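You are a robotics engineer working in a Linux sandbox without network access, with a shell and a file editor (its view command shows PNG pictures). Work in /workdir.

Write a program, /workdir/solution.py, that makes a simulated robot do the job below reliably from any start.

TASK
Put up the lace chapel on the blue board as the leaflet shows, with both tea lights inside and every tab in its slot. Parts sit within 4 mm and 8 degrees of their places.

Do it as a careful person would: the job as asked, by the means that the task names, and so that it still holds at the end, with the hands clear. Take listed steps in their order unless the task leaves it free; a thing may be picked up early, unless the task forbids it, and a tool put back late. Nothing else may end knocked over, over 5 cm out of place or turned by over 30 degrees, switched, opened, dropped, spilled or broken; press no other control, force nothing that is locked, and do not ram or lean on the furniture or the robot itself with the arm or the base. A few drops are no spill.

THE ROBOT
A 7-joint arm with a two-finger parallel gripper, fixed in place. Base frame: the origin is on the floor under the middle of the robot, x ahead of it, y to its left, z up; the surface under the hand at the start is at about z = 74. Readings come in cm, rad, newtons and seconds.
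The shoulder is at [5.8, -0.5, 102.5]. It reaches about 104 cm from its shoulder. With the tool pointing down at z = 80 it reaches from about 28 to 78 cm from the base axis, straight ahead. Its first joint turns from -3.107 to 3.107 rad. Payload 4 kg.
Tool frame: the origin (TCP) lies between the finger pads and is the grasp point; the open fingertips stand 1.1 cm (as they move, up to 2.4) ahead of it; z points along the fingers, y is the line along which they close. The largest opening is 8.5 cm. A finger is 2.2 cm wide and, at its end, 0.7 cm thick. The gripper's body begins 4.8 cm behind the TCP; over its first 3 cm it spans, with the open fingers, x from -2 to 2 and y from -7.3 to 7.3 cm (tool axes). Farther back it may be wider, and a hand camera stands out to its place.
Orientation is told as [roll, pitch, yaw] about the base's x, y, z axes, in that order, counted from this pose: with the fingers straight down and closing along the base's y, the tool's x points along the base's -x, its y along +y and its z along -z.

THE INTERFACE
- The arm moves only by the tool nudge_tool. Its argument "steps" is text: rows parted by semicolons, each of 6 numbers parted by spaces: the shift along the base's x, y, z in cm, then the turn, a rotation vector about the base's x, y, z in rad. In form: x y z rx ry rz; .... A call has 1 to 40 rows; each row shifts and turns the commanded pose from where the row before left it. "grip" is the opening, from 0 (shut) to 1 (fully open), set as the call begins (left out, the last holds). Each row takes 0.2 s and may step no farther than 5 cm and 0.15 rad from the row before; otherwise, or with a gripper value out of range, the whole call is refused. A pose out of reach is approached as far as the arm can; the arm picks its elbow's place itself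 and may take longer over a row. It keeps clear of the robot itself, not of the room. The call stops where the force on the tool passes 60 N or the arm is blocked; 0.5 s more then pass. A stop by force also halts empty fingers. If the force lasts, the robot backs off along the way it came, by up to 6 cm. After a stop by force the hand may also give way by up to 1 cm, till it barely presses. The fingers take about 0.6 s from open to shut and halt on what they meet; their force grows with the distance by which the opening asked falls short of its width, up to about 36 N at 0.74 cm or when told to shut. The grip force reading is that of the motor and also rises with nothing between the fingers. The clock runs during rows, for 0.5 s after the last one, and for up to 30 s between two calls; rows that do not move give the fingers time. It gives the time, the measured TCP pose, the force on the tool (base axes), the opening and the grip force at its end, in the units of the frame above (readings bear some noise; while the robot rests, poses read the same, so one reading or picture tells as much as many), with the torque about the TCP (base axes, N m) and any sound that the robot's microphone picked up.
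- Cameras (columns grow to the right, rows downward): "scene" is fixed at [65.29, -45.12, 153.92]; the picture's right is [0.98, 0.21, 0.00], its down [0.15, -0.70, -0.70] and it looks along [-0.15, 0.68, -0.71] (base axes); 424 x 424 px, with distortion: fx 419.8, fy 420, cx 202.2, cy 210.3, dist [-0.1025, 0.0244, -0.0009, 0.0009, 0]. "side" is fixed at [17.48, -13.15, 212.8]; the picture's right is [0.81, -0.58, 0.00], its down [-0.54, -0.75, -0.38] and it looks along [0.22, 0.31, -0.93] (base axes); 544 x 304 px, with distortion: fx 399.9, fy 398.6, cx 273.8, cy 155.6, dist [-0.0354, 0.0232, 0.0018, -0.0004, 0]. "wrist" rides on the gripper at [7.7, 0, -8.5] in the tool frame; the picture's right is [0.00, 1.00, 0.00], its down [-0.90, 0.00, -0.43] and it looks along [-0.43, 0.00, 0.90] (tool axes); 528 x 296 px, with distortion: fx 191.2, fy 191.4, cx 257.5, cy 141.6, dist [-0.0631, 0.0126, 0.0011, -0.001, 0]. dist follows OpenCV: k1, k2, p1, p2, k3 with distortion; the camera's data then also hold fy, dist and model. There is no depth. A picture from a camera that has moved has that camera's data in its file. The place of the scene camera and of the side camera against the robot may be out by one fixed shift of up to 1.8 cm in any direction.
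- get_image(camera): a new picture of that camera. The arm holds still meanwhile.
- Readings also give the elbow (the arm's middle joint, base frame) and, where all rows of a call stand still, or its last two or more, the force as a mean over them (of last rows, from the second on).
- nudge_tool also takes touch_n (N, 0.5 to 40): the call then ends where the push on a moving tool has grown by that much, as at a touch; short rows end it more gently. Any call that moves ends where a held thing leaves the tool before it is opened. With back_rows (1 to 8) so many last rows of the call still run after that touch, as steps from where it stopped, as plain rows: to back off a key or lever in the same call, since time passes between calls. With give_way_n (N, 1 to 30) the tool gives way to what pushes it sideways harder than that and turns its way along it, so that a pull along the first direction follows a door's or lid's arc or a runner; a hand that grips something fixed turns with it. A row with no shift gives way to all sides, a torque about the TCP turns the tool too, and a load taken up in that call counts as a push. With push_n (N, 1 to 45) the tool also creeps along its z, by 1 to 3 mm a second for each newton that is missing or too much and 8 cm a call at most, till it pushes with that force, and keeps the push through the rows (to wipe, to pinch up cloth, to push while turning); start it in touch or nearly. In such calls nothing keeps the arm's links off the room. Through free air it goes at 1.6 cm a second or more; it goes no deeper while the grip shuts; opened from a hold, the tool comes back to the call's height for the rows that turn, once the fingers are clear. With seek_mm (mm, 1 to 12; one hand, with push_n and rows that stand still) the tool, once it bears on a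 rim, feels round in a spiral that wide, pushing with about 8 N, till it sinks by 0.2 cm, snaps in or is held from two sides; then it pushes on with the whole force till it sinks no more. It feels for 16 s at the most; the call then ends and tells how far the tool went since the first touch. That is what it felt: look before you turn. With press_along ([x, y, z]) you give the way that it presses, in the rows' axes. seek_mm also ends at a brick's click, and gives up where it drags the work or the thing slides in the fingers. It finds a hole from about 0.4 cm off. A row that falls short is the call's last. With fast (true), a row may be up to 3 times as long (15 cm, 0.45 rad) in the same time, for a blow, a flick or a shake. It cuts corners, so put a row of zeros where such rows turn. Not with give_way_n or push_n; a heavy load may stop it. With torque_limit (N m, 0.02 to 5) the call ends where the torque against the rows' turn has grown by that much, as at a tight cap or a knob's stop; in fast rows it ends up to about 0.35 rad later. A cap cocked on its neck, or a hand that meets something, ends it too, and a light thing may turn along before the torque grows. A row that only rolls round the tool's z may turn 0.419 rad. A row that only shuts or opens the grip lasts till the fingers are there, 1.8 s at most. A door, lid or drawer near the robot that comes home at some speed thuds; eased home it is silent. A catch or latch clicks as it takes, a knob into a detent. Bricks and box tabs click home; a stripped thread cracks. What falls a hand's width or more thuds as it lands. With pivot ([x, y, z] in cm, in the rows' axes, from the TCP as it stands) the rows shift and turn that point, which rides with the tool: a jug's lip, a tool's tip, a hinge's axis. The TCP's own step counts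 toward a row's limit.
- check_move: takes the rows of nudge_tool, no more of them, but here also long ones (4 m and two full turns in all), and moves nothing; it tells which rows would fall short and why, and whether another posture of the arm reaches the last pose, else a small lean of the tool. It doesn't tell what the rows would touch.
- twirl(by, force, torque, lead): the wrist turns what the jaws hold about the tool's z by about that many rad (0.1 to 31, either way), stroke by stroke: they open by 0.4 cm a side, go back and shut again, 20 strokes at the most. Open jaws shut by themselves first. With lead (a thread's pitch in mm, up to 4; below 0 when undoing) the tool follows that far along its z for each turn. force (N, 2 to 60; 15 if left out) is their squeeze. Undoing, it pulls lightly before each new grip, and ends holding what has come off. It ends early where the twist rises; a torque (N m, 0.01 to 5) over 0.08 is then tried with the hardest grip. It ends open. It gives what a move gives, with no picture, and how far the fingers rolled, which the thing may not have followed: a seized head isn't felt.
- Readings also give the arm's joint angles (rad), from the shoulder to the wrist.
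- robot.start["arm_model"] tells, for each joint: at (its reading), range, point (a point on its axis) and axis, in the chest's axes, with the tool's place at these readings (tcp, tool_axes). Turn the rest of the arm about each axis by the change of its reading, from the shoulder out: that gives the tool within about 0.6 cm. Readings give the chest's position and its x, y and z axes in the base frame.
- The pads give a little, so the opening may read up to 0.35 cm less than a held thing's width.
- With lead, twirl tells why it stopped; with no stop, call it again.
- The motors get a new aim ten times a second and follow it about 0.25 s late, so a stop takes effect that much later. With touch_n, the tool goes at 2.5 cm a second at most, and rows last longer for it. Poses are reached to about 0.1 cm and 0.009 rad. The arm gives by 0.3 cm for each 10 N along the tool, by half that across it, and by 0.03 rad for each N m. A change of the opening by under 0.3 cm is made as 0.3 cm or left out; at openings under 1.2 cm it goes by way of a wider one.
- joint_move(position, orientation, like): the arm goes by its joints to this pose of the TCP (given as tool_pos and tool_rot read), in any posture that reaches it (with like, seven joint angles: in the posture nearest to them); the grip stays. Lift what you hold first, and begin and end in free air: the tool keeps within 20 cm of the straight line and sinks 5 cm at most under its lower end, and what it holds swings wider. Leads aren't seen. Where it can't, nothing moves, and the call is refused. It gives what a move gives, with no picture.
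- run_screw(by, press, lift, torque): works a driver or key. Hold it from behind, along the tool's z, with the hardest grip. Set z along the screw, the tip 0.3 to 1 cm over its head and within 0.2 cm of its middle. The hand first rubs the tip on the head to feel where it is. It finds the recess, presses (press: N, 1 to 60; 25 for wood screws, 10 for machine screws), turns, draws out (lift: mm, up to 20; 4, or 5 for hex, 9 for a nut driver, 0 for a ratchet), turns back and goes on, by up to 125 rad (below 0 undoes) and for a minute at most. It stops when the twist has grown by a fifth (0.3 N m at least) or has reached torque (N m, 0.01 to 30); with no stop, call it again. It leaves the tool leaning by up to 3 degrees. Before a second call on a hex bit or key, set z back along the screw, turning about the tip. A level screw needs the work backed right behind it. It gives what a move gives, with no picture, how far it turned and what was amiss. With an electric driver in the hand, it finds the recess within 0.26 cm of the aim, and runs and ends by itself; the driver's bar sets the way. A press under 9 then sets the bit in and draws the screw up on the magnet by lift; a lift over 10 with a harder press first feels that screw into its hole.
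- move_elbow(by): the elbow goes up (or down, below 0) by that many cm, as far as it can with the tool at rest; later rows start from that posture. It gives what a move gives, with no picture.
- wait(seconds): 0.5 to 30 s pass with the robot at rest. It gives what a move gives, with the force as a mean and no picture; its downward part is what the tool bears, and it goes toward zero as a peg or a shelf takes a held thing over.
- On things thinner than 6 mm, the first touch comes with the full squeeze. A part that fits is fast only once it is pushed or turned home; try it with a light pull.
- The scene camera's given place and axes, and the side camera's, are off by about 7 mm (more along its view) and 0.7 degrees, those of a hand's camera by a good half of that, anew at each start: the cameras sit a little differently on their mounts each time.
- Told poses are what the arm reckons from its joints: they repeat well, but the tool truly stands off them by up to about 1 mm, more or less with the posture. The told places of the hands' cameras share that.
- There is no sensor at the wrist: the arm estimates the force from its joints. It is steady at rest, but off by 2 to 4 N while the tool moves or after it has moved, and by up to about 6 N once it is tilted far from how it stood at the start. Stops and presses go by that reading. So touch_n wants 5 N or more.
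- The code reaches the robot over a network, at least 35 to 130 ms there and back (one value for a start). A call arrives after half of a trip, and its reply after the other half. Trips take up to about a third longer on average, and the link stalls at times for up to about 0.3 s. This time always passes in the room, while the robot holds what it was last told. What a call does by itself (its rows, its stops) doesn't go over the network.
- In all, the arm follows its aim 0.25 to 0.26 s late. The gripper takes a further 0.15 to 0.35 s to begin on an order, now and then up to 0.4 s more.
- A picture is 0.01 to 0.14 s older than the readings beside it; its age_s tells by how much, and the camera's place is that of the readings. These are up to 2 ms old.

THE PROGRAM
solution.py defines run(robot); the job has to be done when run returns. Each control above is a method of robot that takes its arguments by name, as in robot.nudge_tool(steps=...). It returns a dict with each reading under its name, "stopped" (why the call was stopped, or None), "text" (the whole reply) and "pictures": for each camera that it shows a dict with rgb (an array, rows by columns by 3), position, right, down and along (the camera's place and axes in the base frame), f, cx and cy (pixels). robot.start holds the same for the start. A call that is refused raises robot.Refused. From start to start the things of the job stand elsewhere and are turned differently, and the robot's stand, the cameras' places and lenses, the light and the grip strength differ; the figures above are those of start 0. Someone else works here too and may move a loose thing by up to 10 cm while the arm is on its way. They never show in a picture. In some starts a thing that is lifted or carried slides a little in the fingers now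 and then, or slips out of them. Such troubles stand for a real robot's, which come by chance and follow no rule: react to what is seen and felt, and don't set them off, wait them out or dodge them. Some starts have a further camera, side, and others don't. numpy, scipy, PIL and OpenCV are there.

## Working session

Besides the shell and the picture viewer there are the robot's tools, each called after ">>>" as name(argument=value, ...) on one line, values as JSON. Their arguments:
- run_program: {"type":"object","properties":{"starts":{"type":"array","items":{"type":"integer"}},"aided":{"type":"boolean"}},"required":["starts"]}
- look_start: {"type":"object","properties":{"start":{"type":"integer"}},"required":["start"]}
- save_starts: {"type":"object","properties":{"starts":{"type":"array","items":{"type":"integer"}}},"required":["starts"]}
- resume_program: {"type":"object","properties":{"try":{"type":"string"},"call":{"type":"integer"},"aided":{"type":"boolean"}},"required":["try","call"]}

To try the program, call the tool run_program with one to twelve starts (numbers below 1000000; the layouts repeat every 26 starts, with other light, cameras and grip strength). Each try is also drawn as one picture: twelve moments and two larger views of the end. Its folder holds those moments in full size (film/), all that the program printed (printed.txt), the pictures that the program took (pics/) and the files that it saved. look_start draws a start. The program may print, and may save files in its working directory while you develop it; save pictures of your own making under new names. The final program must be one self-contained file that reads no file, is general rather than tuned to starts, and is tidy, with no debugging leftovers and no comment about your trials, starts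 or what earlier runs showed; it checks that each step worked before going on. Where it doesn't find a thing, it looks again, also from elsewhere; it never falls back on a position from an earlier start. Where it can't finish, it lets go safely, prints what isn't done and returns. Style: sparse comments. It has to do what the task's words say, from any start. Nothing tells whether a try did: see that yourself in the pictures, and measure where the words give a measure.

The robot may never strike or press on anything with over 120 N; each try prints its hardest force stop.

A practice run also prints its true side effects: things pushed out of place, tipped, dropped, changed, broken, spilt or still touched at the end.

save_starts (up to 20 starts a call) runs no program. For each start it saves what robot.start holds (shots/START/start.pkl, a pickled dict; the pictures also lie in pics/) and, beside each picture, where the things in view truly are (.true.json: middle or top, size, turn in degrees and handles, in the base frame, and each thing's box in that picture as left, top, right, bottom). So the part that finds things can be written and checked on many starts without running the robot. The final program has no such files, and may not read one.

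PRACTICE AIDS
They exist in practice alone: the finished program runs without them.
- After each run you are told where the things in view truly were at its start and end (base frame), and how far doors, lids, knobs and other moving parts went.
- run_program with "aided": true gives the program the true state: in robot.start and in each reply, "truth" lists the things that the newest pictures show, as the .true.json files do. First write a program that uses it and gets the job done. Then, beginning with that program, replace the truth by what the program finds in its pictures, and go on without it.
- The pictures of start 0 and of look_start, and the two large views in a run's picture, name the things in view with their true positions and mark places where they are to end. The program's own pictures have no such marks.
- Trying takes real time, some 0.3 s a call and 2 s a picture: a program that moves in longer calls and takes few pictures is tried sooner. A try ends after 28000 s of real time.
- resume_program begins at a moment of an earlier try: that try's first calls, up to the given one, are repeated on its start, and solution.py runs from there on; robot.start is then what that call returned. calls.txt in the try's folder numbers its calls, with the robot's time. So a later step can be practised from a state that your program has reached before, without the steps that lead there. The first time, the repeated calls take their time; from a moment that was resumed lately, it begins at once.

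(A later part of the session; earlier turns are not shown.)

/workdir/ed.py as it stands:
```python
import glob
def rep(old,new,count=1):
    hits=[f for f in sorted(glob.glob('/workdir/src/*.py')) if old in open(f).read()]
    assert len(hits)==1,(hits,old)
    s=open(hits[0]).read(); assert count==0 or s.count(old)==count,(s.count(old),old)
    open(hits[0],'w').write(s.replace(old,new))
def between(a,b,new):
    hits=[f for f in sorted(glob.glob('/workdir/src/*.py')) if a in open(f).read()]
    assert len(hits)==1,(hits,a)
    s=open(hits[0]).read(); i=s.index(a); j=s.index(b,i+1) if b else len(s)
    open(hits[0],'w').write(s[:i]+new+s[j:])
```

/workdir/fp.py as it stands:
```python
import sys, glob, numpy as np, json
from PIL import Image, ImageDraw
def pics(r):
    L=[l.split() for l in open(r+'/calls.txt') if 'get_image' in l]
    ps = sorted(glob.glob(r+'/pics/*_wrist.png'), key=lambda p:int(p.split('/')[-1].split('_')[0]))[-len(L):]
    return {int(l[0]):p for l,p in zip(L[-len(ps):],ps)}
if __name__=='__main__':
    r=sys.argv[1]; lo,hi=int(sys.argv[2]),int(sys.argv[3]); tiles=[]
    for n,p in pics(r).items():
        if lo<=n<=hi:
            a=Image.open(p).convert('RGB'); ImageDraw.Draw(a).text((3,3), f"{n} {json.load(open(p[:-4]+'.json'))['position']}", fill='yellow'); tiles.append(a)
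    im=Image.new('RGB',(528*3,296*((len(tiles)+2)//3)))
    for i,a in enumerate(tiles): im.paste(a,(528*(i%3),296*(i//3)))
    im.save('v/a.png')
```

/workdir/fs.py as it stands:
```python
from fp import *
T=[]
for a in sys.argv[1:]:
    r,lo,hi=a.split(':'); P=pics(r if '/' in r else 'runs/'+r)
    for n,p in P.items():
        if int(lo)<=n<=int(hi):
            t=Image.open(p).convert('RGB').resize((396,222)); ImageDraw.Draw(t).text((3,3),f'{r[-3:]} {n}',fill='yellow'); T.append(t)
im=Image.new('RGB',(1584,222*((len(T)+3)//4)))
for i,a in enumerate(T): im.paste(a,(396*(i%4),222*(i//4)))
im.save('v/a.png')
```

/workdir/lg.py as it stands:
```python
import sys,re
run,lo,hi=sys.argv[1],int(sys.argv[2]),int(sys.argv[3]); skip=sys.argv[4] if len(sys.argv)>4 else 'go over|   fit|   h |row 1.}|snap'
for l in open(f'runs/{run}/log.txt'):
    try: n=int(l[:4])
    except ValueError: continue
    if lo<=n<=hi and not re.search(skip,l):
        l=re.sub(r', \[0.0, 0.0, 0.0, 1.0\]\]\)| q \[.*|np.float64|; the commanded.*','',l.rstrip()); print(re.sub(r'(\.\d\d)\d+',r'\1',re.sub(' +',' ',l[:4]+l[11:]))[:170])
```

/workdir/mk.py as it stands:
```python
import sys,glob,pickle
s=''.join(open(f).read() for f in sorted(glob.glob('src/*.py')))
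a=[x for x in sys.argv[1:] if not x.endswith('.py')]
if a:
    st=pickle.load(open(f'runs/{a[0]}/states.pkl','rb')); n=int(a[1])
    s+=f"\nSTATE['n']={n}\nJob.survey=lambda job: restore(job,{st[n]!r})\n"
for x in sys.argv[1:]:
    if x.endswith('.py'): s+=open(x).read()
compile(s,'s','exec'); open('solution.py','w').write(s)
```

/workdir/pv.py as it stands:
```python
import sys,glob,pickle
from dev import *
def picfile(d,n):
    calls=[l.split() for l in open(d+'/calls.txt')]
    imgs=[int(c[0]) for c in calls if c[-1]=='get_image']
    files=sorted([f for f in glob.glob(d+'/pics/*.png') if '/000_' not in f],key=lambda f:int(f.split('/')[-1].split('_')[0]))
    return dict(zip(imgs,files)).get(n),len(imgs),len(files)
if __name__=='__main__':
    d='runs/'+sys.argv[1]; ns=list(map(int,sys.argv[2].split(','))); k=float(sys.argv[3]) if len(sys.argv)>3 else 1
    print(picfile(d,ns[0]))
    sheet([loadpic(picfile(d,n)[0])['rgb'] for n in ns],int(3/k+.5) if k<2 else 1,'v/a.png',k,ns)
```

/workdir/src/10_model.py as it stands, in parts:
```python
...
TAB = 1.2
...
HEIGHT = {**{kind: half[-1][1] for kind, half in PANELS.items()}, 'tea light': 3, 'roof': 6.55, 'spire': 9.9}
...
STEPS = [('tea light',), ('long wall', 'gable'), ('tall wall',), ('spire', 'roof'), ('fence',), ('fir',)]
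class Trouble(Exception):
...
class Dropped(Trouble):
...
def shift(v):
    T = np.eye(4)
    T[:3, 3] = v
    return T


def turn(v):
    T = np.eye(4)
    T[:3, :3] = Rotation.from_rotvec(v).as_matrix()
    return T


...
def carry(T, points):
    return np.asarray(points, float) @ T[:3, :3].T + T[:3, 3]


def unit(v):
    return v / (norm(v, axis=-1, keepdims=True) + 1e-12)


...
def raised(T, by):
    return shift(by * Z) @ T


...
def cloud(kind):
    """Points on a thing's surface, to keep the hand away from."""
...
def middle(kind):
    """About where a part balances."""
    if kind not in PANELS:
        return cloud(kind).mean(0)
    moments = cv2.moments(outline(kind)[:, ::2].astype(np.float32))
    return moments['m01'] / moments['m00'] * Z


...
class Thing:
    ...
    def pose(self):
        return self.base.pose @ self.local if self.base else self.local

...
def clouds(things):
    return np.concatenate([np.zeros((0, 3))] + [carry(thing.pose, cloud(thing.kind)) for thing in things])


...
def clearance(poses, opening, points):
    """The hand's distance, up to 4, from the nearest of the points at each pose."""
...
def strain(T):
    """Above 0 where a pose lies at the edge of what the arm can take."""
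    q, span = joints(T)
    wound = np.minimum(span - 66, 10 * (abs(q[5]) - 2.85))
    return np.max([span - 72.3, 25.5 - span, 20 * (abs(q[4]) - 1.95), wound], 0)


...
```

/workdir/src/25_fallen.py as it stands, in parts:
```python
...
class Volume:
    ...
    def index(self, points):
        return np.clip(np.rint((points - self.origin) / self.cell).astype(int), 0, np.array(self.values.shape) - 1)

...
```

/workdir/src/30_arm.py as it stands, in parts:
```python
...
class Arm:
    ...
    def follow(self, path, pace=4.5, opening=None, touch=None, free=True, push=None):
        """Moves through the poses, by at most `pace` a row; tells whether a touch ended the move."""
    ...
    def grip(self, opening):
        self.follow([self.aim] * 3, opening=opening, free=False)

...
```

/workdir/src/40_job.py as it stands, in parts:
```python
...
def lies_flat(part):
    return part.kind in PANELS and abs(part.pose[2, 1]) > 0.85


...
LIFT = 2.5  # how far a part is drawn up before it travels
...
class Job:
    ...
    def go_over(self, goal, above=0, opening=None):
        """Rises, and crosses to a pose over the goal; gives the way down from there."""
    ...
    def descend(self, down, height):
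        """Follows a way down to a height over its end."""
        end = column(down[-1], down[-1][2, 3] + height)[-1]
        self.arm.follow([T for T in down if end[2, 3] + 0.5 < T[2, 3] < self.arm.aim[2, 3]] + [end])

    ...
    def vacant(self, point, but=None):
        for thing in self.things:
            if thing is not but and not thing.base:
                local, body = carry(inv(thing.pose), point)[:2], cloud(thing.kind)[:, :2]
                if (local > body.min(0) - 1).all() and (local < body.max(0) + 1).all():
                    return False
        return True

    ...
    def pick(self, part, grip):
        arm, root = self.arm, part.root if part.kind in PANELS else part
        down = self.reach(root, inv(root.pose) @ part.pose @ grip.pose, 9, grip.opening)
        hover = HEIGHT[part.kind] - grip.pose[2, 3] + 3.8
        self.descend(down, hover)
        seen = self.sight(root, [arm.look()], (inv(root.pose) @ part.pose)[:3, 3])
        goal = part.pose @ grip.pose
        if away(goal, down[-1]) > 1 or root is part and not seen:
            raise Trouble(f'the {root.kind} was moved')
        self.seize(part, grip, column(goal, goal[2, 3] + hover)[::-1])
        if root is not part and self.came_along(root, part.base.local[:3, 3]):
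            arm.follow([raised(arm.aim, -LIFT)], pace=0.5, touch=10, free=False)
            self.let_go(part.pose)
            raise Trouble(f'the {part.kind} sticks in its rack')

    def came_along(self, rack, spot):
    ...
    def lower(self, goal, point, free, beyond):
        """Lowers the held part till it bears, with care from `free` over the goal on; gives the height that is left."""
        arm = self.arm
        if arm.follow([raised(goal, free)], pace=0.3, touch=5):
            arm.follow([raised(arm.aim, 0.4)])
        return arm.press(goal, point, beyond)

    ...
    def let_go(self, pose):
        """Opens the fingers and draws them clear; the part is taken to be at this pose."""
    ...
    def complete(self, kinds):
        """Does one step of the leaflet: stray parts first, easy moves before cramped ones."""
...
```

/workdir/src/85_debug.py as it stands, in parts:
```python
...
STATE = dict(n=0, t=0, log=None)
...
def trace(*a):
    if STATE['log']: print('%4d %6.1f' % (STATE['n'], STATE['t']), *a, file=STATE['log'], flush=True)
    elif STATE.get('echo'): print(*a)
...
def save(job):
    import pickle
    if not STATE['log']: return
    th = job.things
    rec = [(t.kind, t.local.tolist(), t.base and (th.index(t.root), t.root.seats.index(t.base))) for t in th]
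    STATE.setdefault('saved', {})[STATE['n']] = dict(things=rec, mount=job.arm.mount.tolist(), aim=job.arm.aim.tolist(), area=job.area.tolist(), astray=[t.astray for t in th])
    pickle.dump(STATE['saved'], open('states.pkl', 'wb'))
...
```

>>> resume_program(try="049_start576", call=396)

```text
start 576: the program ran to its end; ended at 577 s after 19 calls; force stops 0; side effects: chapel fence is still touched; picture: runs/050_start576/film.png
truly, at the start (base frame, cm): blue slotted board middle [49.7, -22.7, 75.1], turned 177.0 degrees; lace fence middle [32.1, -5.9, 76.8], turned -83.0 degrees; lace fence middle [35.9, -5.5, 76.8], turned -83.0 degrees; lace fence middle [39.7, -5.0, 76.8], turned -83.0 degrees; lace fence middle [43.4, -4.5, 76.8], turned -83.0 degrees; tall lace wall middle [47.3, -4.0, 81.1], turned -83.0 degrees; tall lace wall middle [51.1, -3.5, 81.1], turned -83.0 degrees; tall lace wall middle [54.9, -3.1, 81.1], turned -83.0 degrees; tall lace wall middle [58.6, -2.6, 81.1], turned -83.0 degrees; lace fir middle [35.6, -58.9, 79.2], turned -70.0 degrees; lace fir middle [39.2, -57.6, 79.2], turned -70.0 degrees; lace fir middle [42.7, -56.3, 79.2], turned -70.0 degrees; long lace wall middle [46.3, -55.0, 77.9], turned -70.0 degrees; long lace wall middle [49.9, -53.6, 77.9], turned -70.0 degrees; lace gable middle [53.4, -52.3, 79.9], turned -70.0 degrees; lace gable middle [57.0, -51.0, 79.9], turned -70.0 degrees
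truly, at the end (base frame, cm): blue slotted board middle [49.7, -22.7, 75.1], turned 177.0 degrees; lace fence middle [32.0, -6.0, 79.3], turned -82.0 degrees; lace fence middle [35.8, -5.5, 76.8], turned -83.0 degrees; lace fence middle [39.5, -5.0, 76.8], turned -83.0 degrees; lace fence middle [43.3, -4.5, 76.8], turned -83.0 degrees; tall lace wall middle [53.6, -25.7, 81.1], turned -93.0 degrees; tall lace wall middle [59.0, -26.0, 81.1], turned -93.0 degrees; tall lace wall middle [56.4, -23.2, 81.1], turned -4.0 degrees; tall lace wall middle [56.1, -28.6, 81.1], turned -3.0 degrees; lace fir middle [35.4, -59.0, 79.2], turned -70.0 degrees; lace fir middle [38.9, -57.7, 79.2], turned -69.0 degrees; lace fir middle [42.5, -56.4, 79.2], turned -70.0 degrees; long lace wall middle [45.5, -28.9, 77.9], turned -3.0 degrees; long lace wall middle [45.9, -21.7, 77.9], turned -3.0 degrees; lace gable middle [40.2, -25.0, 79.9], turned -93.0 degrees; lace gable middle [51.1, -25.6, 79.9], turned -93.0 degrees
```

```bash
cd /workdir && cat runs/050_start576/log.txt | cut -c1-160; ls runs/050_start576/pics | grep png; python3 - <<'E'
import glob
from PIL import Image
ps=sorted(glob.glob('runs/050_start576/pics/*wrist.png'))[-6:]
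im=Image.new('RGB',(1584,592))
for i,p in enumerate(ps): im.paste(Image.open(p),(528*(i%3),296*(i//3)))
im.save('v/a.png')
E
```

```text
 387    0.0 ALONG narrow rack [73.   20.    0.95] [-0.04  0.03  0.07] [ 0.9 -2.  -0.7]
 388    0.0 snap scene
 389  561.9 80.18 [ 0.3 -0.8  0.1]
 392  563.5 ALONG narrow rack [73.   20.    0.95] [-0.03 -0.    0.08] [ 1.  -0.6 -0.5]
 393  563.5 snap scene
 394  565.2 80.16 [ 0.7 -0.7 -1.3]
 399  570.4 ALONG narrow rack [72.   20.    0.95] [-0.02  0.01  0.08] [ 1.7 -1.1  0.2]
 400  570.4 snap scene
 401  572.1 80.18 [-0.4 -1.1 -0.2]
441_wrist.png
442_scene.png
444_wrist.png
446_wrist.png
447_scene.png
449_wrist.png
453_wrist.png
454_scene.png
456_wrist.png
```

View /workdir/v/a.png

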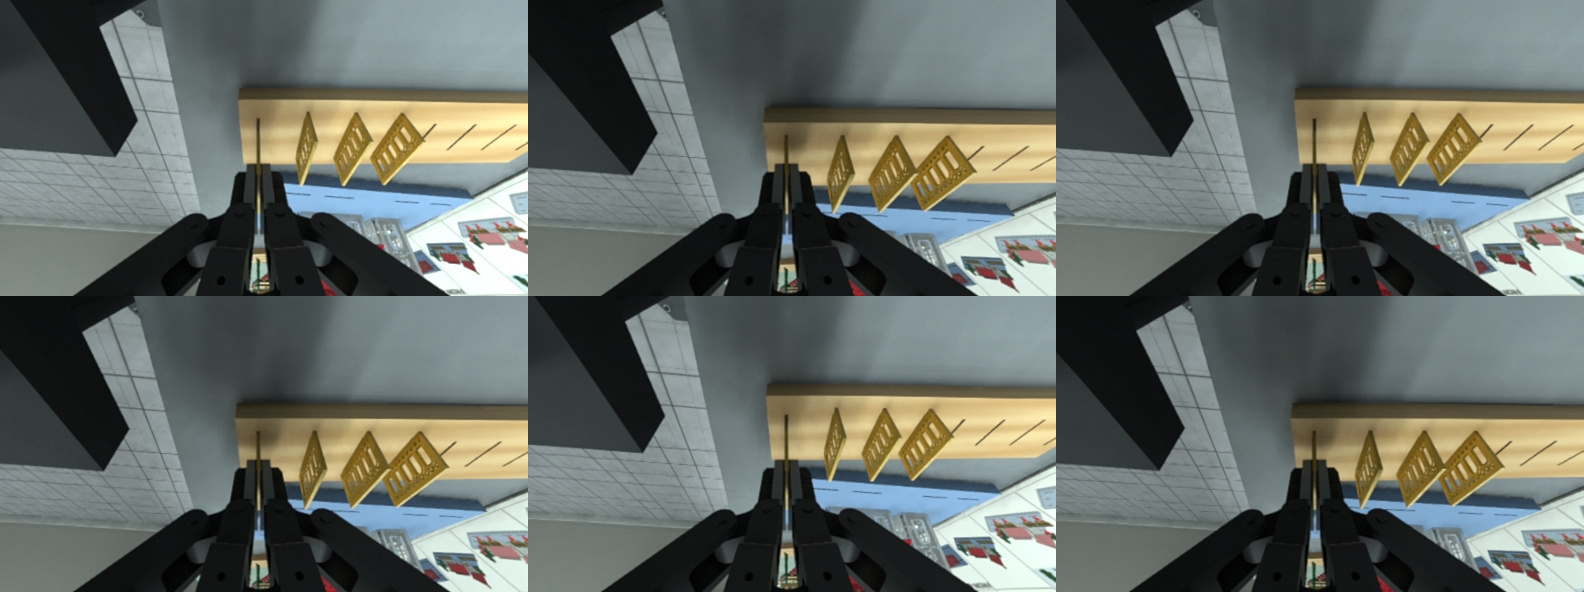

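```bash
cd /workdir && cat > e10.py <<'E'
from ed import *
rep('''            arm.follow([raised(arm.aim, -LIFT)], pace=0.5, touch=10, free=False)
            self.let_go(part.pose)
            raise Trouble(f'the {part.kind} sticks in its rack')
''','''            if self.lower(goal, self.hold[:3, 3], TAB + 0.45, 0.2) < 0.8:
                self.let_go(part.pose)
                raise Trouble(f'the {part.kind} sticks in its rack')
''')
E
python3 e10.py; cat > x/lean.py <<'E'

_ins=Job.insert; _done=Counter()
def _lean(job,seat,twist):
    kind=seat.kind
    if job.grip.run or kind in('fence','fir'): return _ins(job,seat,twist)
    _done[kind]+=1
    if _done[kind]!={'long wall':2,'gable':2,'tall wall':3}[kind]: return _ins(job,seat,twist)
    arm,plate=job.arm,seat.base
    rng=np.random.default_rng(int(abs(plate.pose[0,3])*100)+STATE['n']); pts=clouds(job.things)
    for _ in range(300):
        d=rng.uniform(.55,.75)*HEIGHT[kind]
        T=plate.pose@shift([rng.uniform(-8,8),8.5+d,0.25])@turn(rng.uniform(-.3,.3)*Z)@turn(.25*X)@twist
        G=T@inv(job.hold)
        if min(clearance(np.array([G,raised(G,4),raised(G,8)]),1.3,pts))>1 and strain(G)<0 and KDTree(pts).query(carry(T,cloud(kind)))[0].min()>1.5 and job.vacant(T[:3,3]): break
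    else: return _ins(job,seat,twist)
    job.descend(job.go_over(G,6),1.5); arm.follow([G],pace=.5,touch=6)
    trace('FORCED lean',kind); arm.least_opening=0; arm.grip(1.3); raise Dropped('forced')
Job.insert=_lean
_pr=plan_rescue
def plan_rescue(part,*a):
    g,p,t=_pr(part,*a)
    return (g._replace(cost=max(g.cost,70)) if lies_flat(part) and abs(part.pose[2,1])<.99 and len(a[2])<8 else g),p,t
def _build(job):
    for kinds in STEPS[:3]: job.complete(kinds)
Job.build=_build
E
python3 mk.py x/lean.py
```

```text
(no output)
```

>>> run_program(starts=[576,568,572,577])

```text
start 576: the program ran to its end; ended at 1801 s after 858 calls; force stops 0; side effects: none; picture: runs/051_start576/film.png
truly, at the start (base frame, cm): blue slotted board middle [49.7, -22.7, 75.1], turned 177.0 degrees; lace fence middle [32.1, -5.9, 76.8], turned -83.0 degrees; lace fence middle [35.9, -5.5, 76.8], turned -83.0 degrees; lace fence middle [39.7, -5.0, 76.8], turned -83.0 degrees; lace fence middle [43.4, -4.5, 76.8], turned -83.0 degrees; tall lace wall middle [47.3, -4.0, 81.1], turned -83.0 degrees; tall lace wall middle [51.1, -3.5, 81.1], turned -83.0 degrees; tall lace wall middle [54.9, -3.1, 81.1], turned -83.0 degrees; tall lace wall middle [58.6, -2.6, 81.1], turned -83.0 degrees; lace fir middle [35.6, -58.9, 79.2], turned -70.0 degrees; lace fir middle [39.2, -57.6, 79.2], turned -70.0 degrees; lace fir middle [42.7, -56.3, 79.2], turned -70.0 degrees; long lace wall middle [46.3, -55.0, 77.9], turned -70.0 degrees; long lace wall middle [49.9, -53.6, 77.9], turned -70.0 degrees; lace gable middle [53.4, -52.3, 79.9], turned -70.0 degrees; lace gable middle [57.0, -51.0, 79.9], turned -70.0 degrees
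truly, at the end (base frame, cm): blue slotted board middle [49.7, -22.7, 75.1], turned 177.0 degrees; lace fence middle [32.0, -6.0, 76.8], turned -82.0 degrees; lace fence middle [35.7, -5.5, 76.8], turned -82.0 degrees; lace fence middle [39.5, -4.9, 76.8], turned -82.0 degrees; lace fence middle [43.3, -4.4, 76.8], turned -82.0 degrees; tall lace wall middle [56.4, -22.9, 81.1], turned -3.0 degrees; tall lace wall middle [53.5, -25.8, 81.1], turned -93.0 degrees; tall lace wall middle [59.1, -26.0, 81.1], turned -93.0 degrees; tall lace wall middle [56.1, -28.7, 81.1], turned -3.0 degrees; lace fir middle [35.4, -59.0, 79.2], turned -70.0 degrees; lace fir middle [38.9, -57.7, 79.2], turned -70.0 degrees; lace fir middle [42.5, -56.3, 79.2], turned -70.0 degrees; long lace wall middle [45.4, -28.9, 77.9], turned -3.0 degrees; long lace wall middle [45.8, -21.6, 77.9], turned -3.0 degrees; lace gable middle [40.1, -24.9, 79.9], turned 87.0 degrees; lace gable middle [51.1, -25.6, 79.9], turned -93.0 degrees
Not in place: 1 x spire, 1 x roof, 4 x fence, 3 x fir

start 568: the program ran to its end; ended at 2372 s after 1191 calls; force stops 0; side effects: none; picture: runs/051_start568/film.png
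truly, at the start (base frame, cm): blue slotted board middle [47.7, -15.0, 75.1], turned -80.0 degrees; lace fence middle [31.9, 9.0, 76.8], turned -90.0 degrees; lace fence middle [35.7, 9.0, 76.8], turned -90.0 degrees; lace fence middle [39.5, 9.0, 76.8], turned -90.0 degrees; lace fence middle [43.3, 9.0, 76.8], turned -90.0 degrees; tall lace wall middle [47.2, 9.0, 81.1], turned -90.0 degrees; tall lace wall middle [51.0, 9.0, 81.1], turned -90.0 degrees; tall lace wall middle [54.8, 9.0, 81.1], turned -90.0 degrees; tall lace wall middle [58.6, 9.0, 81.1], turned -90.0 degrees; lace fir middle [35.9, -42.9, 79.2], turned -92.0 degrees; lace fir middle [39.7, -43.0, 79.2], turned -92.0 degrees; lace fir middle [43.5, -43.1, 79.2], turned -92.0 degrees; long lace wall middle [47.3, -43.3, 77.9], turned -92.0 degrees; long lace wall middle [51.1, -43.4, 77.9], turned -92.0 degrees; lace gable middle [54.9, -43.5, 79.9], turned -92.0 degrees; lace gable middle [58.7, -43.7, 79.9], turned -92.0 degrees
truly, at the end (base frame, cm): blue slotted board middle [47.7, -15.0, 75.1], turned -80.0 degrees; lace fence middle [31.8, 9.0, 76.8], turned -90.0 degrees; lace fence middle [35.6, 9.0, 76.8], turned -90.0 degrees; lace fence middle [39.4, 9.0, 76.8], turned -90.0 degrees; lace fence middle [43.2, 9.0, 76.8], turned -90.0 degrees; tall lace wall middle [46.6, -8.2, 81.1], turned 100.0 degrees; tall lace wall middle [49.7, -10.6, 81.1], turned 10.0 degrees; tall lace wall middle [48.8, -5.1, 81.1], turned -170.0 degrees; tall lace wall middle [52.0, -7.4, 81.1], turned 100.0 degrees; lace fir middle [36.0, -42.9, 79.2], turned -92.0 degrees; lace fir middle [39.8, -43.0, 79.2], turned -92.0 degrees; lace fir middle [43.6, -43.1, 79.2], turned -92.0 degrees; long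 lace wall middle [47.5, -18.9, 77.9], turned 100.0 degrees; long lace wall middle [54.6, -17.8, 77.9], turned -80.0 degrees; lace gable middle [52.1, -23.8, 79.9], turned -170.0 degrees; lace gable middle [50.1, -13.0, 79.9], turned 10.0 degrees
Not in place: 1 x spire, 1 x roof, 4 x fence, 3 x fir

start 572: the program ran to its end; ended at 2680 s after 1235 calls; force stops 0; side effects: none; picture: runs/051_start572/film.png
truly, at the start (base frame, cm): blue slotted board middle [55.3, 22.1, 75.1], turned -136.0 degrees; lace fence middle [28.5, 31.1, 76.8], turned -41.0 degrees; lace fence middle [31.0, 34.0, 76.8], turned -41.0 degrees; lace fence middle [33.4, 36.9, 76.8], turned -41.0 degrees; lace fence middle [35.9, 39.7, 76.8], turned -41.0 degrees; tall lace wall middle [38.5, 42.7, 81.1], turned -41.0 degrees; tall lace wall middle [41.0, 45.6, 81.1], turned -41.0 degrees; tall lace wall middle [43.5, 48.4, 81.1], turned -41.0 degrees; tall lace wall middle [46.0, 51.3, 81.1], turned -41.0 degrees; lace fir middle [69.6, -2.6, 79.2], turned -20.0 degrees; lace fir middle [70.9, 1.0, 79.2], turned -20.0 degrees; lace fir middle [72.2, 4.5, 79.2], turned -20.0 degrees; long lace wall middle [73.5, 8.1, 77.9], turned -20.0 degrees; long lace wall middle [74.7, 11.7, 77.9], turned -20.0 degrees; lace gable middle [76.0, 15.3, 79.9], turned -20.0 degrees; lace gable middle [77.3, 18.9, 79.9], turned -20.0 degrees
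truly, at the end (base frame, cm): blue slotted board middle [55.4, 22.1, 75.1], turned -136.0 degrees; lace fence middle [28.4, 31.1, 76.8], turned -41.0 degrees; lace fence middle [30.9, 33.9, 76.8], turned -41.0 degrees; lace fence middle [33.4, 36.8, 76.8], turned -41.0 degrees; lace fence middle [35.9, 39.6, 76.8], turned -41.0 degrees; tall lace wall middle [60.3, 23.0, 81.1], turned 134.0 degrees; tall lace wall middle [64.2, 26.8, 81.1], turned 134.0 degrees; tall lace wall middle [60.3, 26.9, 81.1], turned -136.0 degrees; tall lace wall middle [64.2, 22.9, 81.1], turned -136.0 degrees; lace fir middle [69.6, -2.7, 79.2], turned -20.0 degrees; lace fir middle [70.9, 0.9, 79.2], turned -20.0 degrees; lace fir middle [72.2, 4.5, 79.2], turned -20.0 degrees; long lace wall middle [57.0, 14.8, 77.9], turned 44.0 degrees; long lace wall middle [52.0, 19.9, 77.9], turned 44.0 degrees; lace gable middle [50.6, 13.5, 79.9], turned 134.0 degrees; lace gable middle [58.4, 21.3, 79.9], turned -46.0 degrees
Not in place: 1 x spire, 1 x roof, 4 x fence, 3 x fir

start 577: the program ran to its end; ended at 2369 s after 1049 calls; force stops 0; side effects: none; picture: runs/051_start577/film.png
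truly, at the start (base frame, cm): blue slotted board middle [47.4, 28.0, 75.1], turned -40.0 degrees; lace fence middle [18.6, 31.8, 76.8], turned -47.0 degrees; lace fence middle [21.4, 34.4, 76.8], turned -47.0 degrees; lace fence middle [24.2, 37.0, 76.8], turned -47.0 degrees; lace fence middle [26.9, 39.6, 76.8], turned -47.0 degrees; tall lace wall middle [29.8, 42.3, 81.1], turned -47.0 degrees; tall lace wall middle [32.6, 44.9, 81.1], turned -47.0 degrees; tall lace wall middle [35.3, 47.5, 81.1], turned -47.0 degrees; tall lace wall middle [38.1, 50.1, 81.1], turned -47.0 degrees; lace fir middle [60.0, -4.7, 79.2], turned -33.0 degrees; lace fir middle [62.1, -1.5, 79.2], turned -33.0 degrees; lace fir middle [64.2, 1.7, 79.2], turned -33.0 degrees; long lace wall middle [66.2, 4.8, 77.9], turned -33.0 degrees; long lace wall middle [68.3, 8.0, 77.9], turned -33.0 degrees; lace gable middle [70.4, 11.2, 79.9], turned -33.0 degrees; lace gable middle [72.5, 14.4, 79.9], turned -33.0 degrees
truly, at the end (base frame, cm): blue slotted board middle [47.4, 28.0, 75.1], turned -40.0 degrees; lace fence middle [18.6, 31.7, 76.8], turned -47.0 degrees; lace fence middle [21.3, 34.3, 76.8], turned -47.0 degrees; lace fence middle [24.1, 36.9, 76.8], turned -47.0 degrees; lace fence middle [26.9, 39.5, 76.8], turned -47.0 degrees; tall lace wall middle [42.3, 32.5, 81.1], turned 140.0 degrees; tall lace wall middle [46.1, 32.7, 81.1], turned -130.0 degrees; tall lace wall middle [41.8, 36.3, 81.1], turned -130.0 degrees; tall lace wall middle [46.0, 36.8, 81.1], turned 140.0 degrees; lace fir middle [60.0, -4.7, 79.2], turned -33.0 degrees; lace fir middle [62.1, -1.6, 79.2], turned -33.0 degrees; lace fir middle [64.1, 1.6, 79.2], turned -33.0 degrees; long lace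 wall middle [49.8, 24.9, 77.9], turned 140.0 degrees; long lace wall middle [54.5, 30.4, 77.9], turned -40.0 degrees; lace gable middle [56.3, 24.1, 79.9], turned -130.0 degrees; lace gable middle [47.9, 31.1, 79.9], turned 50.0 degrees
Not in place: 1 x spire, 1 x roof, 4 x fence, 3 x fir
```

```bash
cd /workdir; python3 rs.py '051_*' | cut -c1-700; grep -h ALONG runs/051_*/log.txt | cut -c1-90 | awk '{print $4,$6,$7,$8,$9}' | tr '\n' ';'; grep -h 'slid ' runs/051_*/log.txt | cut -c1-90 | head -12
```

```text
# 051_start568
47 tea light: !53 tea light was moved!
53 tea light: MOVED !55 tea light was moved!
156 gable: F [188 ga 1.50 73° z0.1] R24:pinch6.6>deck PUSH [216 ga 1.66 74° z0.1] R24:pinch6.6>deck PUSH [243 ga 1.64 74° z0.1] R24:pinch6.6>deck PUSH [271 ga 1.54 74° z-0.1] R24:pinch6.6>deck PUSH [299 ga 1.43 75° z0.3] R25:pinch6.6>deck PUSH [326 ga 1.64 73° z0.1] R24:pinch6.6>deck PUSH [353 ga 1.59 73° z0.1] R24:pinch6.6>deck PUSH [380 ga 1.65 73° z0.1] R24:pinch6.6>deck PUSH [407 ga 1.62 73° z0.1] R24:pinch6.6>deck g6.6 [446 ga 1.71 91° z2.0] R12:scoop>board g0.24 t1 [491 ga 1.85 0° z0.6]
519 long wall: F [552 lo 1.60 63° z-0.0] R41:pinch6.6>deck g6.48 [596 lo 1.81 92° z2.0] R12:scoop>board g0.24 t10 [720 lo 1.89 0° z0.6]
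796 tall wall: F [829 ta 1.12 101° z2.6] R25:pinch5>deck PUSH [856 ta 1.07 101° z2.6] [872 ta 1.02 101° z2.6] R26:pinch5>deck PUSH [899 ta 1.01 101° z2.6] [915 ta 1.28 79° z0.1] R28:pinch5>deck PUSH [943 ta 1.11 79° z-0.0] R24:pinch5>deck PUSH [969 ta 1.34 79° z-0.1] R24:pinch5>deck PUSH [995 ta 1.37 79° z-0.0] R28:pinch5>deck PUSH [1022 ta 1.44 79° z-0.1] R25:pinch5>deck PUSH [1049 ta 1.28 79° z-0.0] R28:pinch5>deck PUSH [1076 ta 1.55 79° z-0.1] R25:pinch5>deck g5.0 [1114 ta 1.74 91° z2.0] R12:scoop>board g0.24 t1 [1159 ta 1.71 0° z0.6]
# 051_start572
130 gable: F [165 ga 1.49 74° z0.1] R26:pinch6.6>deck PUSH [194 ga 1.45 74° z0.1] R26:pinch6.6>deck PUSH [222 ga 1.44 75° z0.1] R26:pinch6.6>deck PUSH [250 ga 1.54 74° z0.0] R24:pinch6.6>deck PUSH [279 ga 1.60 74° z0.0] R24:pinch6.6>deck PUSH [308 ga 1.53 73° z0.1] R24:pinch6.6>deck PUSH [336 ga 1.51 73° z0.0] R24:pinch6.6>deck PUSH [363 ga 1.44 73° z0.0] R24:pinch6.6>deck PUSH [392 ga 1.47 74° z0.0] R24:pinch6.6>deck g6.6 [432 ga 1.75 91° z2.1] R12:scoop>board g0.25 t1 [477 ga 1.74 0° z0.7]
505 long wall: F [540 lo 1.39 66° z0.1] R36:pinch6.6>deck g6.48 [587 lo 1.66 118° z3.2] R65:pinch6.6>deck [605 lo 1.67 118° z3.1] R63:pinch6.6>deck g6.32 !614 fingers did not get long wall! [630 lo 1.66 117° z3.1] R70:pinch6.6>deck [647 lo 1.60 117° z3.0] R68:pinch6.6>deck PUSH [676 lo 1.67 117° z3.1] R69:pinch6.6>deck [693 lo 1.64 117° z3.1] R70:pinch6.6>deck PUSH [720 lo 1.59 117° z3.1] R70:pinch6.6>deck [737 lo 1.62 117° z3.0] R69:pinch6.6>deck PUSH [765 lo 1.58 116° z3.0] R57:pinch6.6>deck g6.35 !775 fingers did not get long wall! [791 lo 1.66 115° z2.9] R62:pinch6.6>deck PUSH [816 lo 1.61 115° z2.9] R54:pinch6.6>deck PUSH [843 lo 1.69 94° z1.6] R29:pinch6.6>deck g6.51 [882 lo 1.73 92° z
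1051 tall wall: F [1088 ta 1.25 52° z0.1] R29:pinch5>deck g4.99 [1127 ta 1.75 91° z2.1] R17:scoop>rack g0.25 t1 [1173 ta 1.83 0° z0.6]
# 051_start576
131 gable: F [163 ga 1.44 74° z0.0] R24:pinch6.6>deck PUSH [190 ga 1.43 75° z0.1] R24:pinch6.6>deck PUSH [216 ga 1.56 74° z0.1] R24:pinch6.6>deck PUSH [243 ga 1.46 75° z0.1] R24:pinch6.6>deck PUSH [269 ga 1.58 75° z0.0] R24:pinch6.6>deck PUSH [296 ga 1.56 74° z0.0] R24:pinch6.6>deck PUSH [322 ga 1.53 74° z-0.0] R24:pinch6.6>deck PUSH [349 ga 1.57 75° z0.0] R24:pinch6.6>deck PUSH [376 ga 1.60 75° z0.1] R24:pinch6.6>deck g6.6 [416 ga 1.68 91° z2.0] R12:scoop>board g0.24 t1 [459 ga 1.72 0° z0.6]
487 long wall: F [519 lo 1.41 66° z0.1] R32:pinch6.6>deck g6.55 !528 part left tool! [547 lo 1.47 66° z0.1] R32:pinch6.6>deck g6.48 [590 lo 1.70 90° z2.0] R12:scoop>board g0.24 t1 [637 lo 1.61 0° z0.6]
693 tall wall: !703 part left tool! [723 ta 1.64 91° z2.0] [739 ta 1.60 90° z2.0] R28:pinch5>deck g4.99 [781 ta 1.66 90° z2.0] R13:scoop>board g0.24 t1 [827 ta 1.59 0° z0.6]
# 051_start577
129 gable: F [164 ga 1.45 76° z0.1] R24:pinch6.6>deck PUSH [192 ga 1.66 76° z0.1] R24:pinch6.6>deck PUSH [221 ga 1.69 76° z0.2] R24:pinch6.6>deck PUSH [249 ga 1.76 75° z0.1] R24:pinch6.6>deck PUSH [274 ga 1.74 75° z0.1] R24:pinch6.6>deck PUSH [300 ga 1.71 75° z0.1] R24:pinch6.6>deck PUSH [326 ga 1.74 75° z0.0] R24:pinch6.6>deck PUSH [352 ga 1.68 74° z0.0] R24:pinch6.6>deck PUSH [377 ga 1.71 74° z0.1] R24:pinch6.6>deck g6.6 [416 ga 1.75 91° z2.1] R12:scoop>board g0.24 t1 [462 ga 1.72 0° z0.7]
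490 long wall: F [524 lo 1.64 70° z0.3] R29:pinch6.6>deck g6.57 [566 lo 1.76 91° z2.1] R14:scoop>board g0.24 t1 [610 lo 1.81 0° z0.7]
665 tall wall: F [698 ta 1.50 100° z2.5] R26:pinch5>deck PUSH [729 ta 1.52 81° z0.3] R26:pinch5>deck PUSH [758 ta 1.55 79° z0.1] R26:pinch5>deck PUSH [786 ta 1.56 79° z0.1] R26:pinch5>deck PUSH [815 ta 1.59 79° z0.1] R26:pinch5>deck PUSH [843 ta 1.55 80° z0.1] R26:pinch5>deck PUSH [870 ta 1.59 80° z0.1] R26:pinch5>deck PUSH [899 ta 1.64 79° z0.1] R26:pinch5>deck PUSH [927 ta 1.60 80° z0.1] R26:pinch5>deck g5.01 [965 ta 1.82 90° z2.0] R13:scoop>board g0.24 t1 [1016 ta 1.44 0° z0.6]
wide [60. 16. 1.] [-0.04;wide [77. 30. 1.] [-0.06;wide [84. 38. 0.9] [-0.;wide [113. 52. 1.] [-0.01;narrow [58. 12. 1.] [-0.;narrow [70. 17. 1.] [-0.05;narrow [86. 22. 1.] [;narrow [101. 27. 1.] [-0.03;wide [58. 12. 1.] [-0.;wide [83. 29. 1.] [-0.06;wide [89. 38. 1.] [-0.03;wide [112. 52. 1.] [-0.02;narrow [55. 12. 1.] [0.01;narrow [66. 17. 1.] [-0.01;narrow [82. 22. 1.] [;narrow [82. 22. 1.] [-0.05;narrow [98. 27. 1.] [-0.01;wide [65. 19. 1.] [-0.02;wide [85. 30. 1.] [-0.07;wide [90. 38. 1.] [-0.09;wide [113. 52. 1.] [-0.09;narrow [56. 12. 1.] [-0.02;narrow [67. 17. 1.] [-0.02;narrow [84. 22. 1.] [-0.05;narrow [97. 27. 1.] [-0.02;wide [60. 17. 1.] [-0.01;wide [76. 30. 1.] [-0.01;wide [90. 38. 1.] [-0.02;wide [115. 52. 1.] [-0.02;narrow [58. 12. 1.] [-0.02;narrow [72. 17. 1.] [-0.01;narrow [87. 22. 1.] [-0.01;narrow [102. 27. 1.] [; 197  331.6 slid [ 0.07 -0.14 -0.19 -0.   -0.    0.  ] [ 0.1 -0.8  3. ]
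 224  404.5 slid [ 0.02  0.   -0.4  -0.   -0.    0.  ] [-1.9  1.5  4.7]
 252  477.1 slid [ 0.07  0.08 -0.31  0.    0.   -0.  ] [0.7 2.2 4.1]
 280  549.5 slid [ 0.28 -0.18  0.23 -0.   -0.01  0.  ] [ 2.2 -3.2  5.6]
 307  616.0 slid [ 0.08 -0.23 -0.27 -0.   -0.    0.01] [-1.5 -0.4  3.3]
 335  685.8 slid [ 0.29 -0.23  0.1  -0.   -0.01  0.  ] [ 1.5 -1.4  5.4]
 363  759.9 slid [ 0.02 -0.15 -0.38 -0.   -0.    0.  ] [ 0.7 -2.2  4.9]
 389  835.6 slid [ 0.    0.01 -0.45 -0.   -0.   -0.  ] [-2.3  0.3  2.9]
 839 1559.4 slid [ 0.26  0.24 -0.08  0.01 -0.01  0.  ] [1.3 2.5 6.1]
 882 1672.6 slid [ 0.08  0.18  0.02  0.   -0.    0.  ] [-1.4  4.3  5.3]
 925 1785.6 slid [ 0.12 -0.06 -0.07  0.   -0.01 -0.  ] [ 1.1 -0.5  5.8]
 952 1859.5 slid [ 0.08  0.2  -0.06  0.    0.    0.  ] [-0.8  1.8  4.5]
```

```bash
cd /workdir && cat > st.py <<'E'
from lib import *
import re
for r in sorted(glob.glob('runs/'+sys.argv[1])):
    last=None; push=None; print(r)
    for l in open(r+'/log.txt'):
        if ' FOUND ' in l:
            kind,T=eval(l[l.index('('):]); T=np.array(T); c=carry(T,middle(kind))
            if push is not None and push[0]==kind:
                d=(c-last[0])[:2]; w=push[1][:2]; n=last[1][:3,1]*np.sign(last[1][2,1])
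                print('  ',l[:4],kind[:4],'slope %2.0f downhill %5.2f planned %.1f moved %.1f side %.1f'%(np.degrees(np.arccos(min(1,n[2]))),unit(n[:2])@unit(w),norm(w),d@unit(w),np.cross(unit(w),d)),slid)
            last=(c,T); push=None
        if ' PUSH ' in l: push=(kind,np.array(l.split('[')[1].split(']')[0].split(),float))
        if ' slid ' in l: slid='dz '+l.split('[')[1].split()[2]+' F '+l.split('[')[2].split()[-1].strip(']')
E
python3 st.py '051_*' 2>/dev/null; python3 lg.py 051_start572 540 590 | grep -v ' h \|fit\|sight\|others' | cut -c1-200; rm -f v/a.png; python3 fs.py 051_start572:546:580
```

```text
runs/051_start568
    216 gabl slope 17 downhill  0.65 planned 2.5 moved 0.0 side -0.0 dz -0.19 F 
    243 gabl slope 16 downhill  0.99 planned 2.5 moved -0.0 side -0.0 dz -0.4 F 4.7
    271 gabl slope 16 downhill  0.82 planned 2.5 moved 0.2 side -0.0 dz -0.31 F 4.1
    299 gabl slope 16 downhill -0.08 planned 2.5 moved 0.1 side 0.2 dz 0.23 F 5.6
    326 gabl slope 15 downhill  0.52 planned 2.5 moved 0.4 side 0.1 dz -0.27 F 3.3
    353 gabl slope 17 downhill -0.04 planned 2.5 moved 0.3 side 0.1 dz 0.1 F 5.4
    380 gabl slope 17 downhill  0.61 planned 2.5 moved 0.0 side 0.1 dz -0.38 F 4.9
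    407 gabl slope 17 downhill  0.99 planned 2.5 moved -0.0 side 0.0 dz -0.45 F 2.9
    856 tall slope 11 downhill -0.17 planned 2.5 moved 0.3 side 0.3 dz -0.08 F 6.1
    899 tall slope 11 downhill  0.17 planned 2.5 moved 0.3 side -0.1 dz 0.02 F 5.3
    943 tall slope 11 downhill  0.06 planned 2.5 moved 0.2 side -0.5 dz -0.07 F 5.8
    969 tall slope 11 downhill  0.21 planned 2.5 moved 0.1 side -0.0 dz -0.06 F 4.5
    995 tall slope 11 downhill  0.28 planned 2.5 moved 0.3 side -0.6 dz -0.07 F 5.1
   1022 tall slope 11 downhill -0.18 planned 2.5 moved 0.4 side -0.5 dz -0.05 F 4.6
   1049 tall slope 11 downhill  0.10 planned 2.5 moved 0.3 side -0.5 dz -0.08 F 4.8
   1076 tall slope 11 downhill -0.05 planned 2.5 moved 0.2 side -0.3 dz -0.08 F 5.4
runs/051_start572
    194 gabl slope 16 downhill  0.69 planned 2.5 moved 0.1 side -0.1 dz -0.42 F 5.6
    222 gabl slope 16 downhill  0.68 planned 2.5 moved 0.1 side -0.0 dz -0.23 F 
    250 gabl slope 15 downhill  0.23 planned 2.5 moved 1.2 side 0.0 dz 0.07 F 6.3
    279 gabl slope 16 downhill  0.15 planned 2.5 moved 1.6 side 0.0 dz 0.06 F 5.7
    308 gabl slope 16 downhill -0.08 planned 2.5 moved 2.0 side -0.0 dz 0.23 F 5.5
    336 gabl slope 17 downhill -0.11 planned 2.5 moved 2.1 side 0.0 dz 0.24 F 5.8
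    363 gabl slope 17 downhill  0.71 planned 2.5 moved 0.1 side -0.0 dz -0.25 F 4.3
    392 gabl slope 17 downhill -0.04 planned 2.5 moved 2.1 side 0.1 dz 0.14 F 6.1
    676 long slope 27 downhill  0.69 planned 2.8 moved 0.1 side -0.0 dz -0.68 F 2.7
    720 long slope 27 downhill  0.70 planned 2.5 moved 0.1 side 0.0 dz -0.48 F 0.5
    765 long slope 27 downhill -0.01 planned 2.5 moved 2.1 side -0.1 dz 0.15 F 4.9
    816 long slope 25 downhill -0.02 planned 2.5 moved 1.7 side -0.1 dz 0.12 F 2.8
    843 long slope 25 downhill -0.71 planned 2.5 moved 2.2 side -0.1 dz 0.19 F 4.7
runs/051_start576
    190 gabl slope 15 downhill  0.59 planned 2.5 moved 0.1 side -0.1 dz -0.27 F 2.8
    216 gabl slope 15 downhill  0.02 planned 2.5 moved 1.8 side -0.1 dz 0.08 F 
    243 gabl slope 16 downhill  0.66 planned 2.5 moved 0.1 side -0.1 dz -0.3 F 3.6
    269 gabl slope 15 downhill  0.76 planned 2.5 moved 0.1 side 0.0 dz -0.33 F 4.2
    296 gabl slope 15 downhill -0.04 planned 2.5 moved 1.6 side -0.0 dz 0.08 F 5.6
    322 gabl slope 16 downhill  0.63 planned 2.5 moved 0.1 side -0.0 dz -0.31 F 4.1
    349 gabl slope 16 downhill  0.03 planned 2.5 moved 1.5 side 0.1 dz 0.03 F 5.4
    376 gabl slope 15 downhill  0.12 planned 2.5 moved 1.4 side 0.2 dz 0.07 F 4.3
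runs/051_start577
    192 gabl slope 14 downhill  0.21 planned 2.5 moved 1.0 side 0.2 dz 0.09 F 4.4
    221 gabl slope 14 downhill  0.05 planned 2.5 moved 0.3 side 0.0 dz 0.13 F 5.1
    249 gabl slope 14 downhill -0.02 planned 2.5 moved 1.5 side 0.2 dz 0.17 F 4.2
    274 gabl slope 15 downhill  0.12 planned 2.5 moved 1.2 side 0.1 dz 0.14 F 
    300 gabl slope 15 downhill  0.02 planned 2.5 moved 0.8 side -0.1 dz 0.13 F 7.2
    326 gabl slope 15 downhill -0.03 planned 2.5 moved 1.5 side 0.1 dz 0.15 F 5.2
    352 gabl slope 15 downhill  0.71 planned 2.5 moved 0.1 side 0.1 dz -0.22 F 5.2
    377 gabl slope 16 downhill  0.02 planned 2.5 moved 0.9 side 0.2 dz 0.2 F 5.9
    729 tall slope 10 downhill  0.05 planned 2.5 moved 0.9 side 0.4 dz -0.09 F 6.2
    758 tall slope 10 downhill  0.72 planned 2.5 moved 0.1 side 0.1 dz -0.37 F 5.5
    786 tall slope 11 downhill  0.71 planned 2.5 moved 0.1 side 0.0 dz -0.31 F 5.8
    815 tall slope 11 downhill  0.69 planned 2.5 moved 0.1 side 0.1 dz -0.32 F 4.7
    843 tall slope 11 downhill  0.73 planned 2.5 moved 0.1 side 0.1 dz -0.22 F 3.4
    870 tall slope 11 downhill  0.64 planned 2.5 moved 0.1 side 0.0 dz -0.27 F 3.9
    899 tall slope 11 downhill  0.00 planned 2.5 moved 0.7 side -0.0 dz 0.1 F 5.6
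    927 tall slope 11 downhill  0.77 planned 2.5 moved 0.0 side 0.1 dz -0.34 F 4.9
 540 FOUND 1.39 ('long wall', [[-0.76, 0.28, -0.58, 61.90], [-0.64, -0.29, 0.7, 10.82], [0.02, 0.91, 0.40, 74.11]
 540 RESCUE cost 35.8 = pick 12.6 (own 11.5) put 0.1 then 23.1 w (6.6, 8.0) at [2.9 1.7 3.3] dir [-0.16 -0.99 -0. ] to deck board
 548 gripped 6.48 [ 0.04 -0.06 0.08 -0.00 0.00 0.00] [-2.9 -0.4 2.7]
 564 SET deck left -0.07
 565 !! {'stopped': 'stopped in row 1: the held thing left the tool
 587 FOUND 1.66 ('long wall', [[0.69, -0.34, -0.62, 49.43], [-0.71, -0.32, -0.61, 8.17], [0.00, 0.88, -0.47, 77.16]
 587 RESCUE cost 65.0 = pick 41.3 (own 16.1) put 0.6 then 23.1 w (6.6, 8.0) at [3.6 1.1 3.1] dir [-0.45 -0.87 0.19] to deck board
 587 slide [-0.7 0.71 0. ] 2 0 False cost 0.2 then 73.7
 587 slide [-0.7 0.71 0. ] 4 0 False cost 0.2 then 73.7
 587 slide [-0.7 0.71 0. ] 7 0 False cost 0.3 then 73.7
 587 slide [-1. 0.01 0. ] 2 0 False cost 0.2 then 73.7
 587 slide [-1. 0.01 0. ] 2 0.7 False cost 0.2 then 39.0
 587 slide [-1. 0.01 0. ] 4 0 False cost 0.2 then 73.7
 587 slide [-1. 0.01 0. ] 4 0.7 False cost 0.3 then 38.4
 587 slide [-1. 0.01 0. ] 4 -0.7 False cost 0.2 then 39.0
 587 slide [-1. 0.01 0. ] 7 0 False cost 0.2 then 37.8
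 587 slide [-1. 0.01 0. ] 7 0.7 False cost 0.3 then 37.8
 587 slide [-1. 0.01 0. ] 7 -0.7 False cost 0.2 then 39.1
 587 slide [-0.71 -0.7 0. ] 2 0 False cost 0.2 then 39.0
 587 slide [-0.71 -0.7 0. ] 2 0.7 False cost 0.2 then 38.4
 587 slide [-0.71 -0.7 0. ] 2 -0.7 False cost 0.2 then 39.2
 587 slide [-0.01 -1. 0. ] 2 0 False cost 0.2 then 38.4
 587 slide [-0.01 -1. 0. ] 2 0.7 False cost 0.2 then 39.0
 587 slide [ 0.7 -0.71 0. ] 2 0 False cost 0.2 then 38.4
 587 slide [ 0.7 -0.71 0. ] 2 0.7 False cost 0.2 then 45.5
 587 slide [ 0.7 -0.71 0. ] 4 0 False cost 0.2 then 37.8
 587 slide [ 0.7 -0.71 0. ] 4 0.7 False cost 0.2 then 39.0
```

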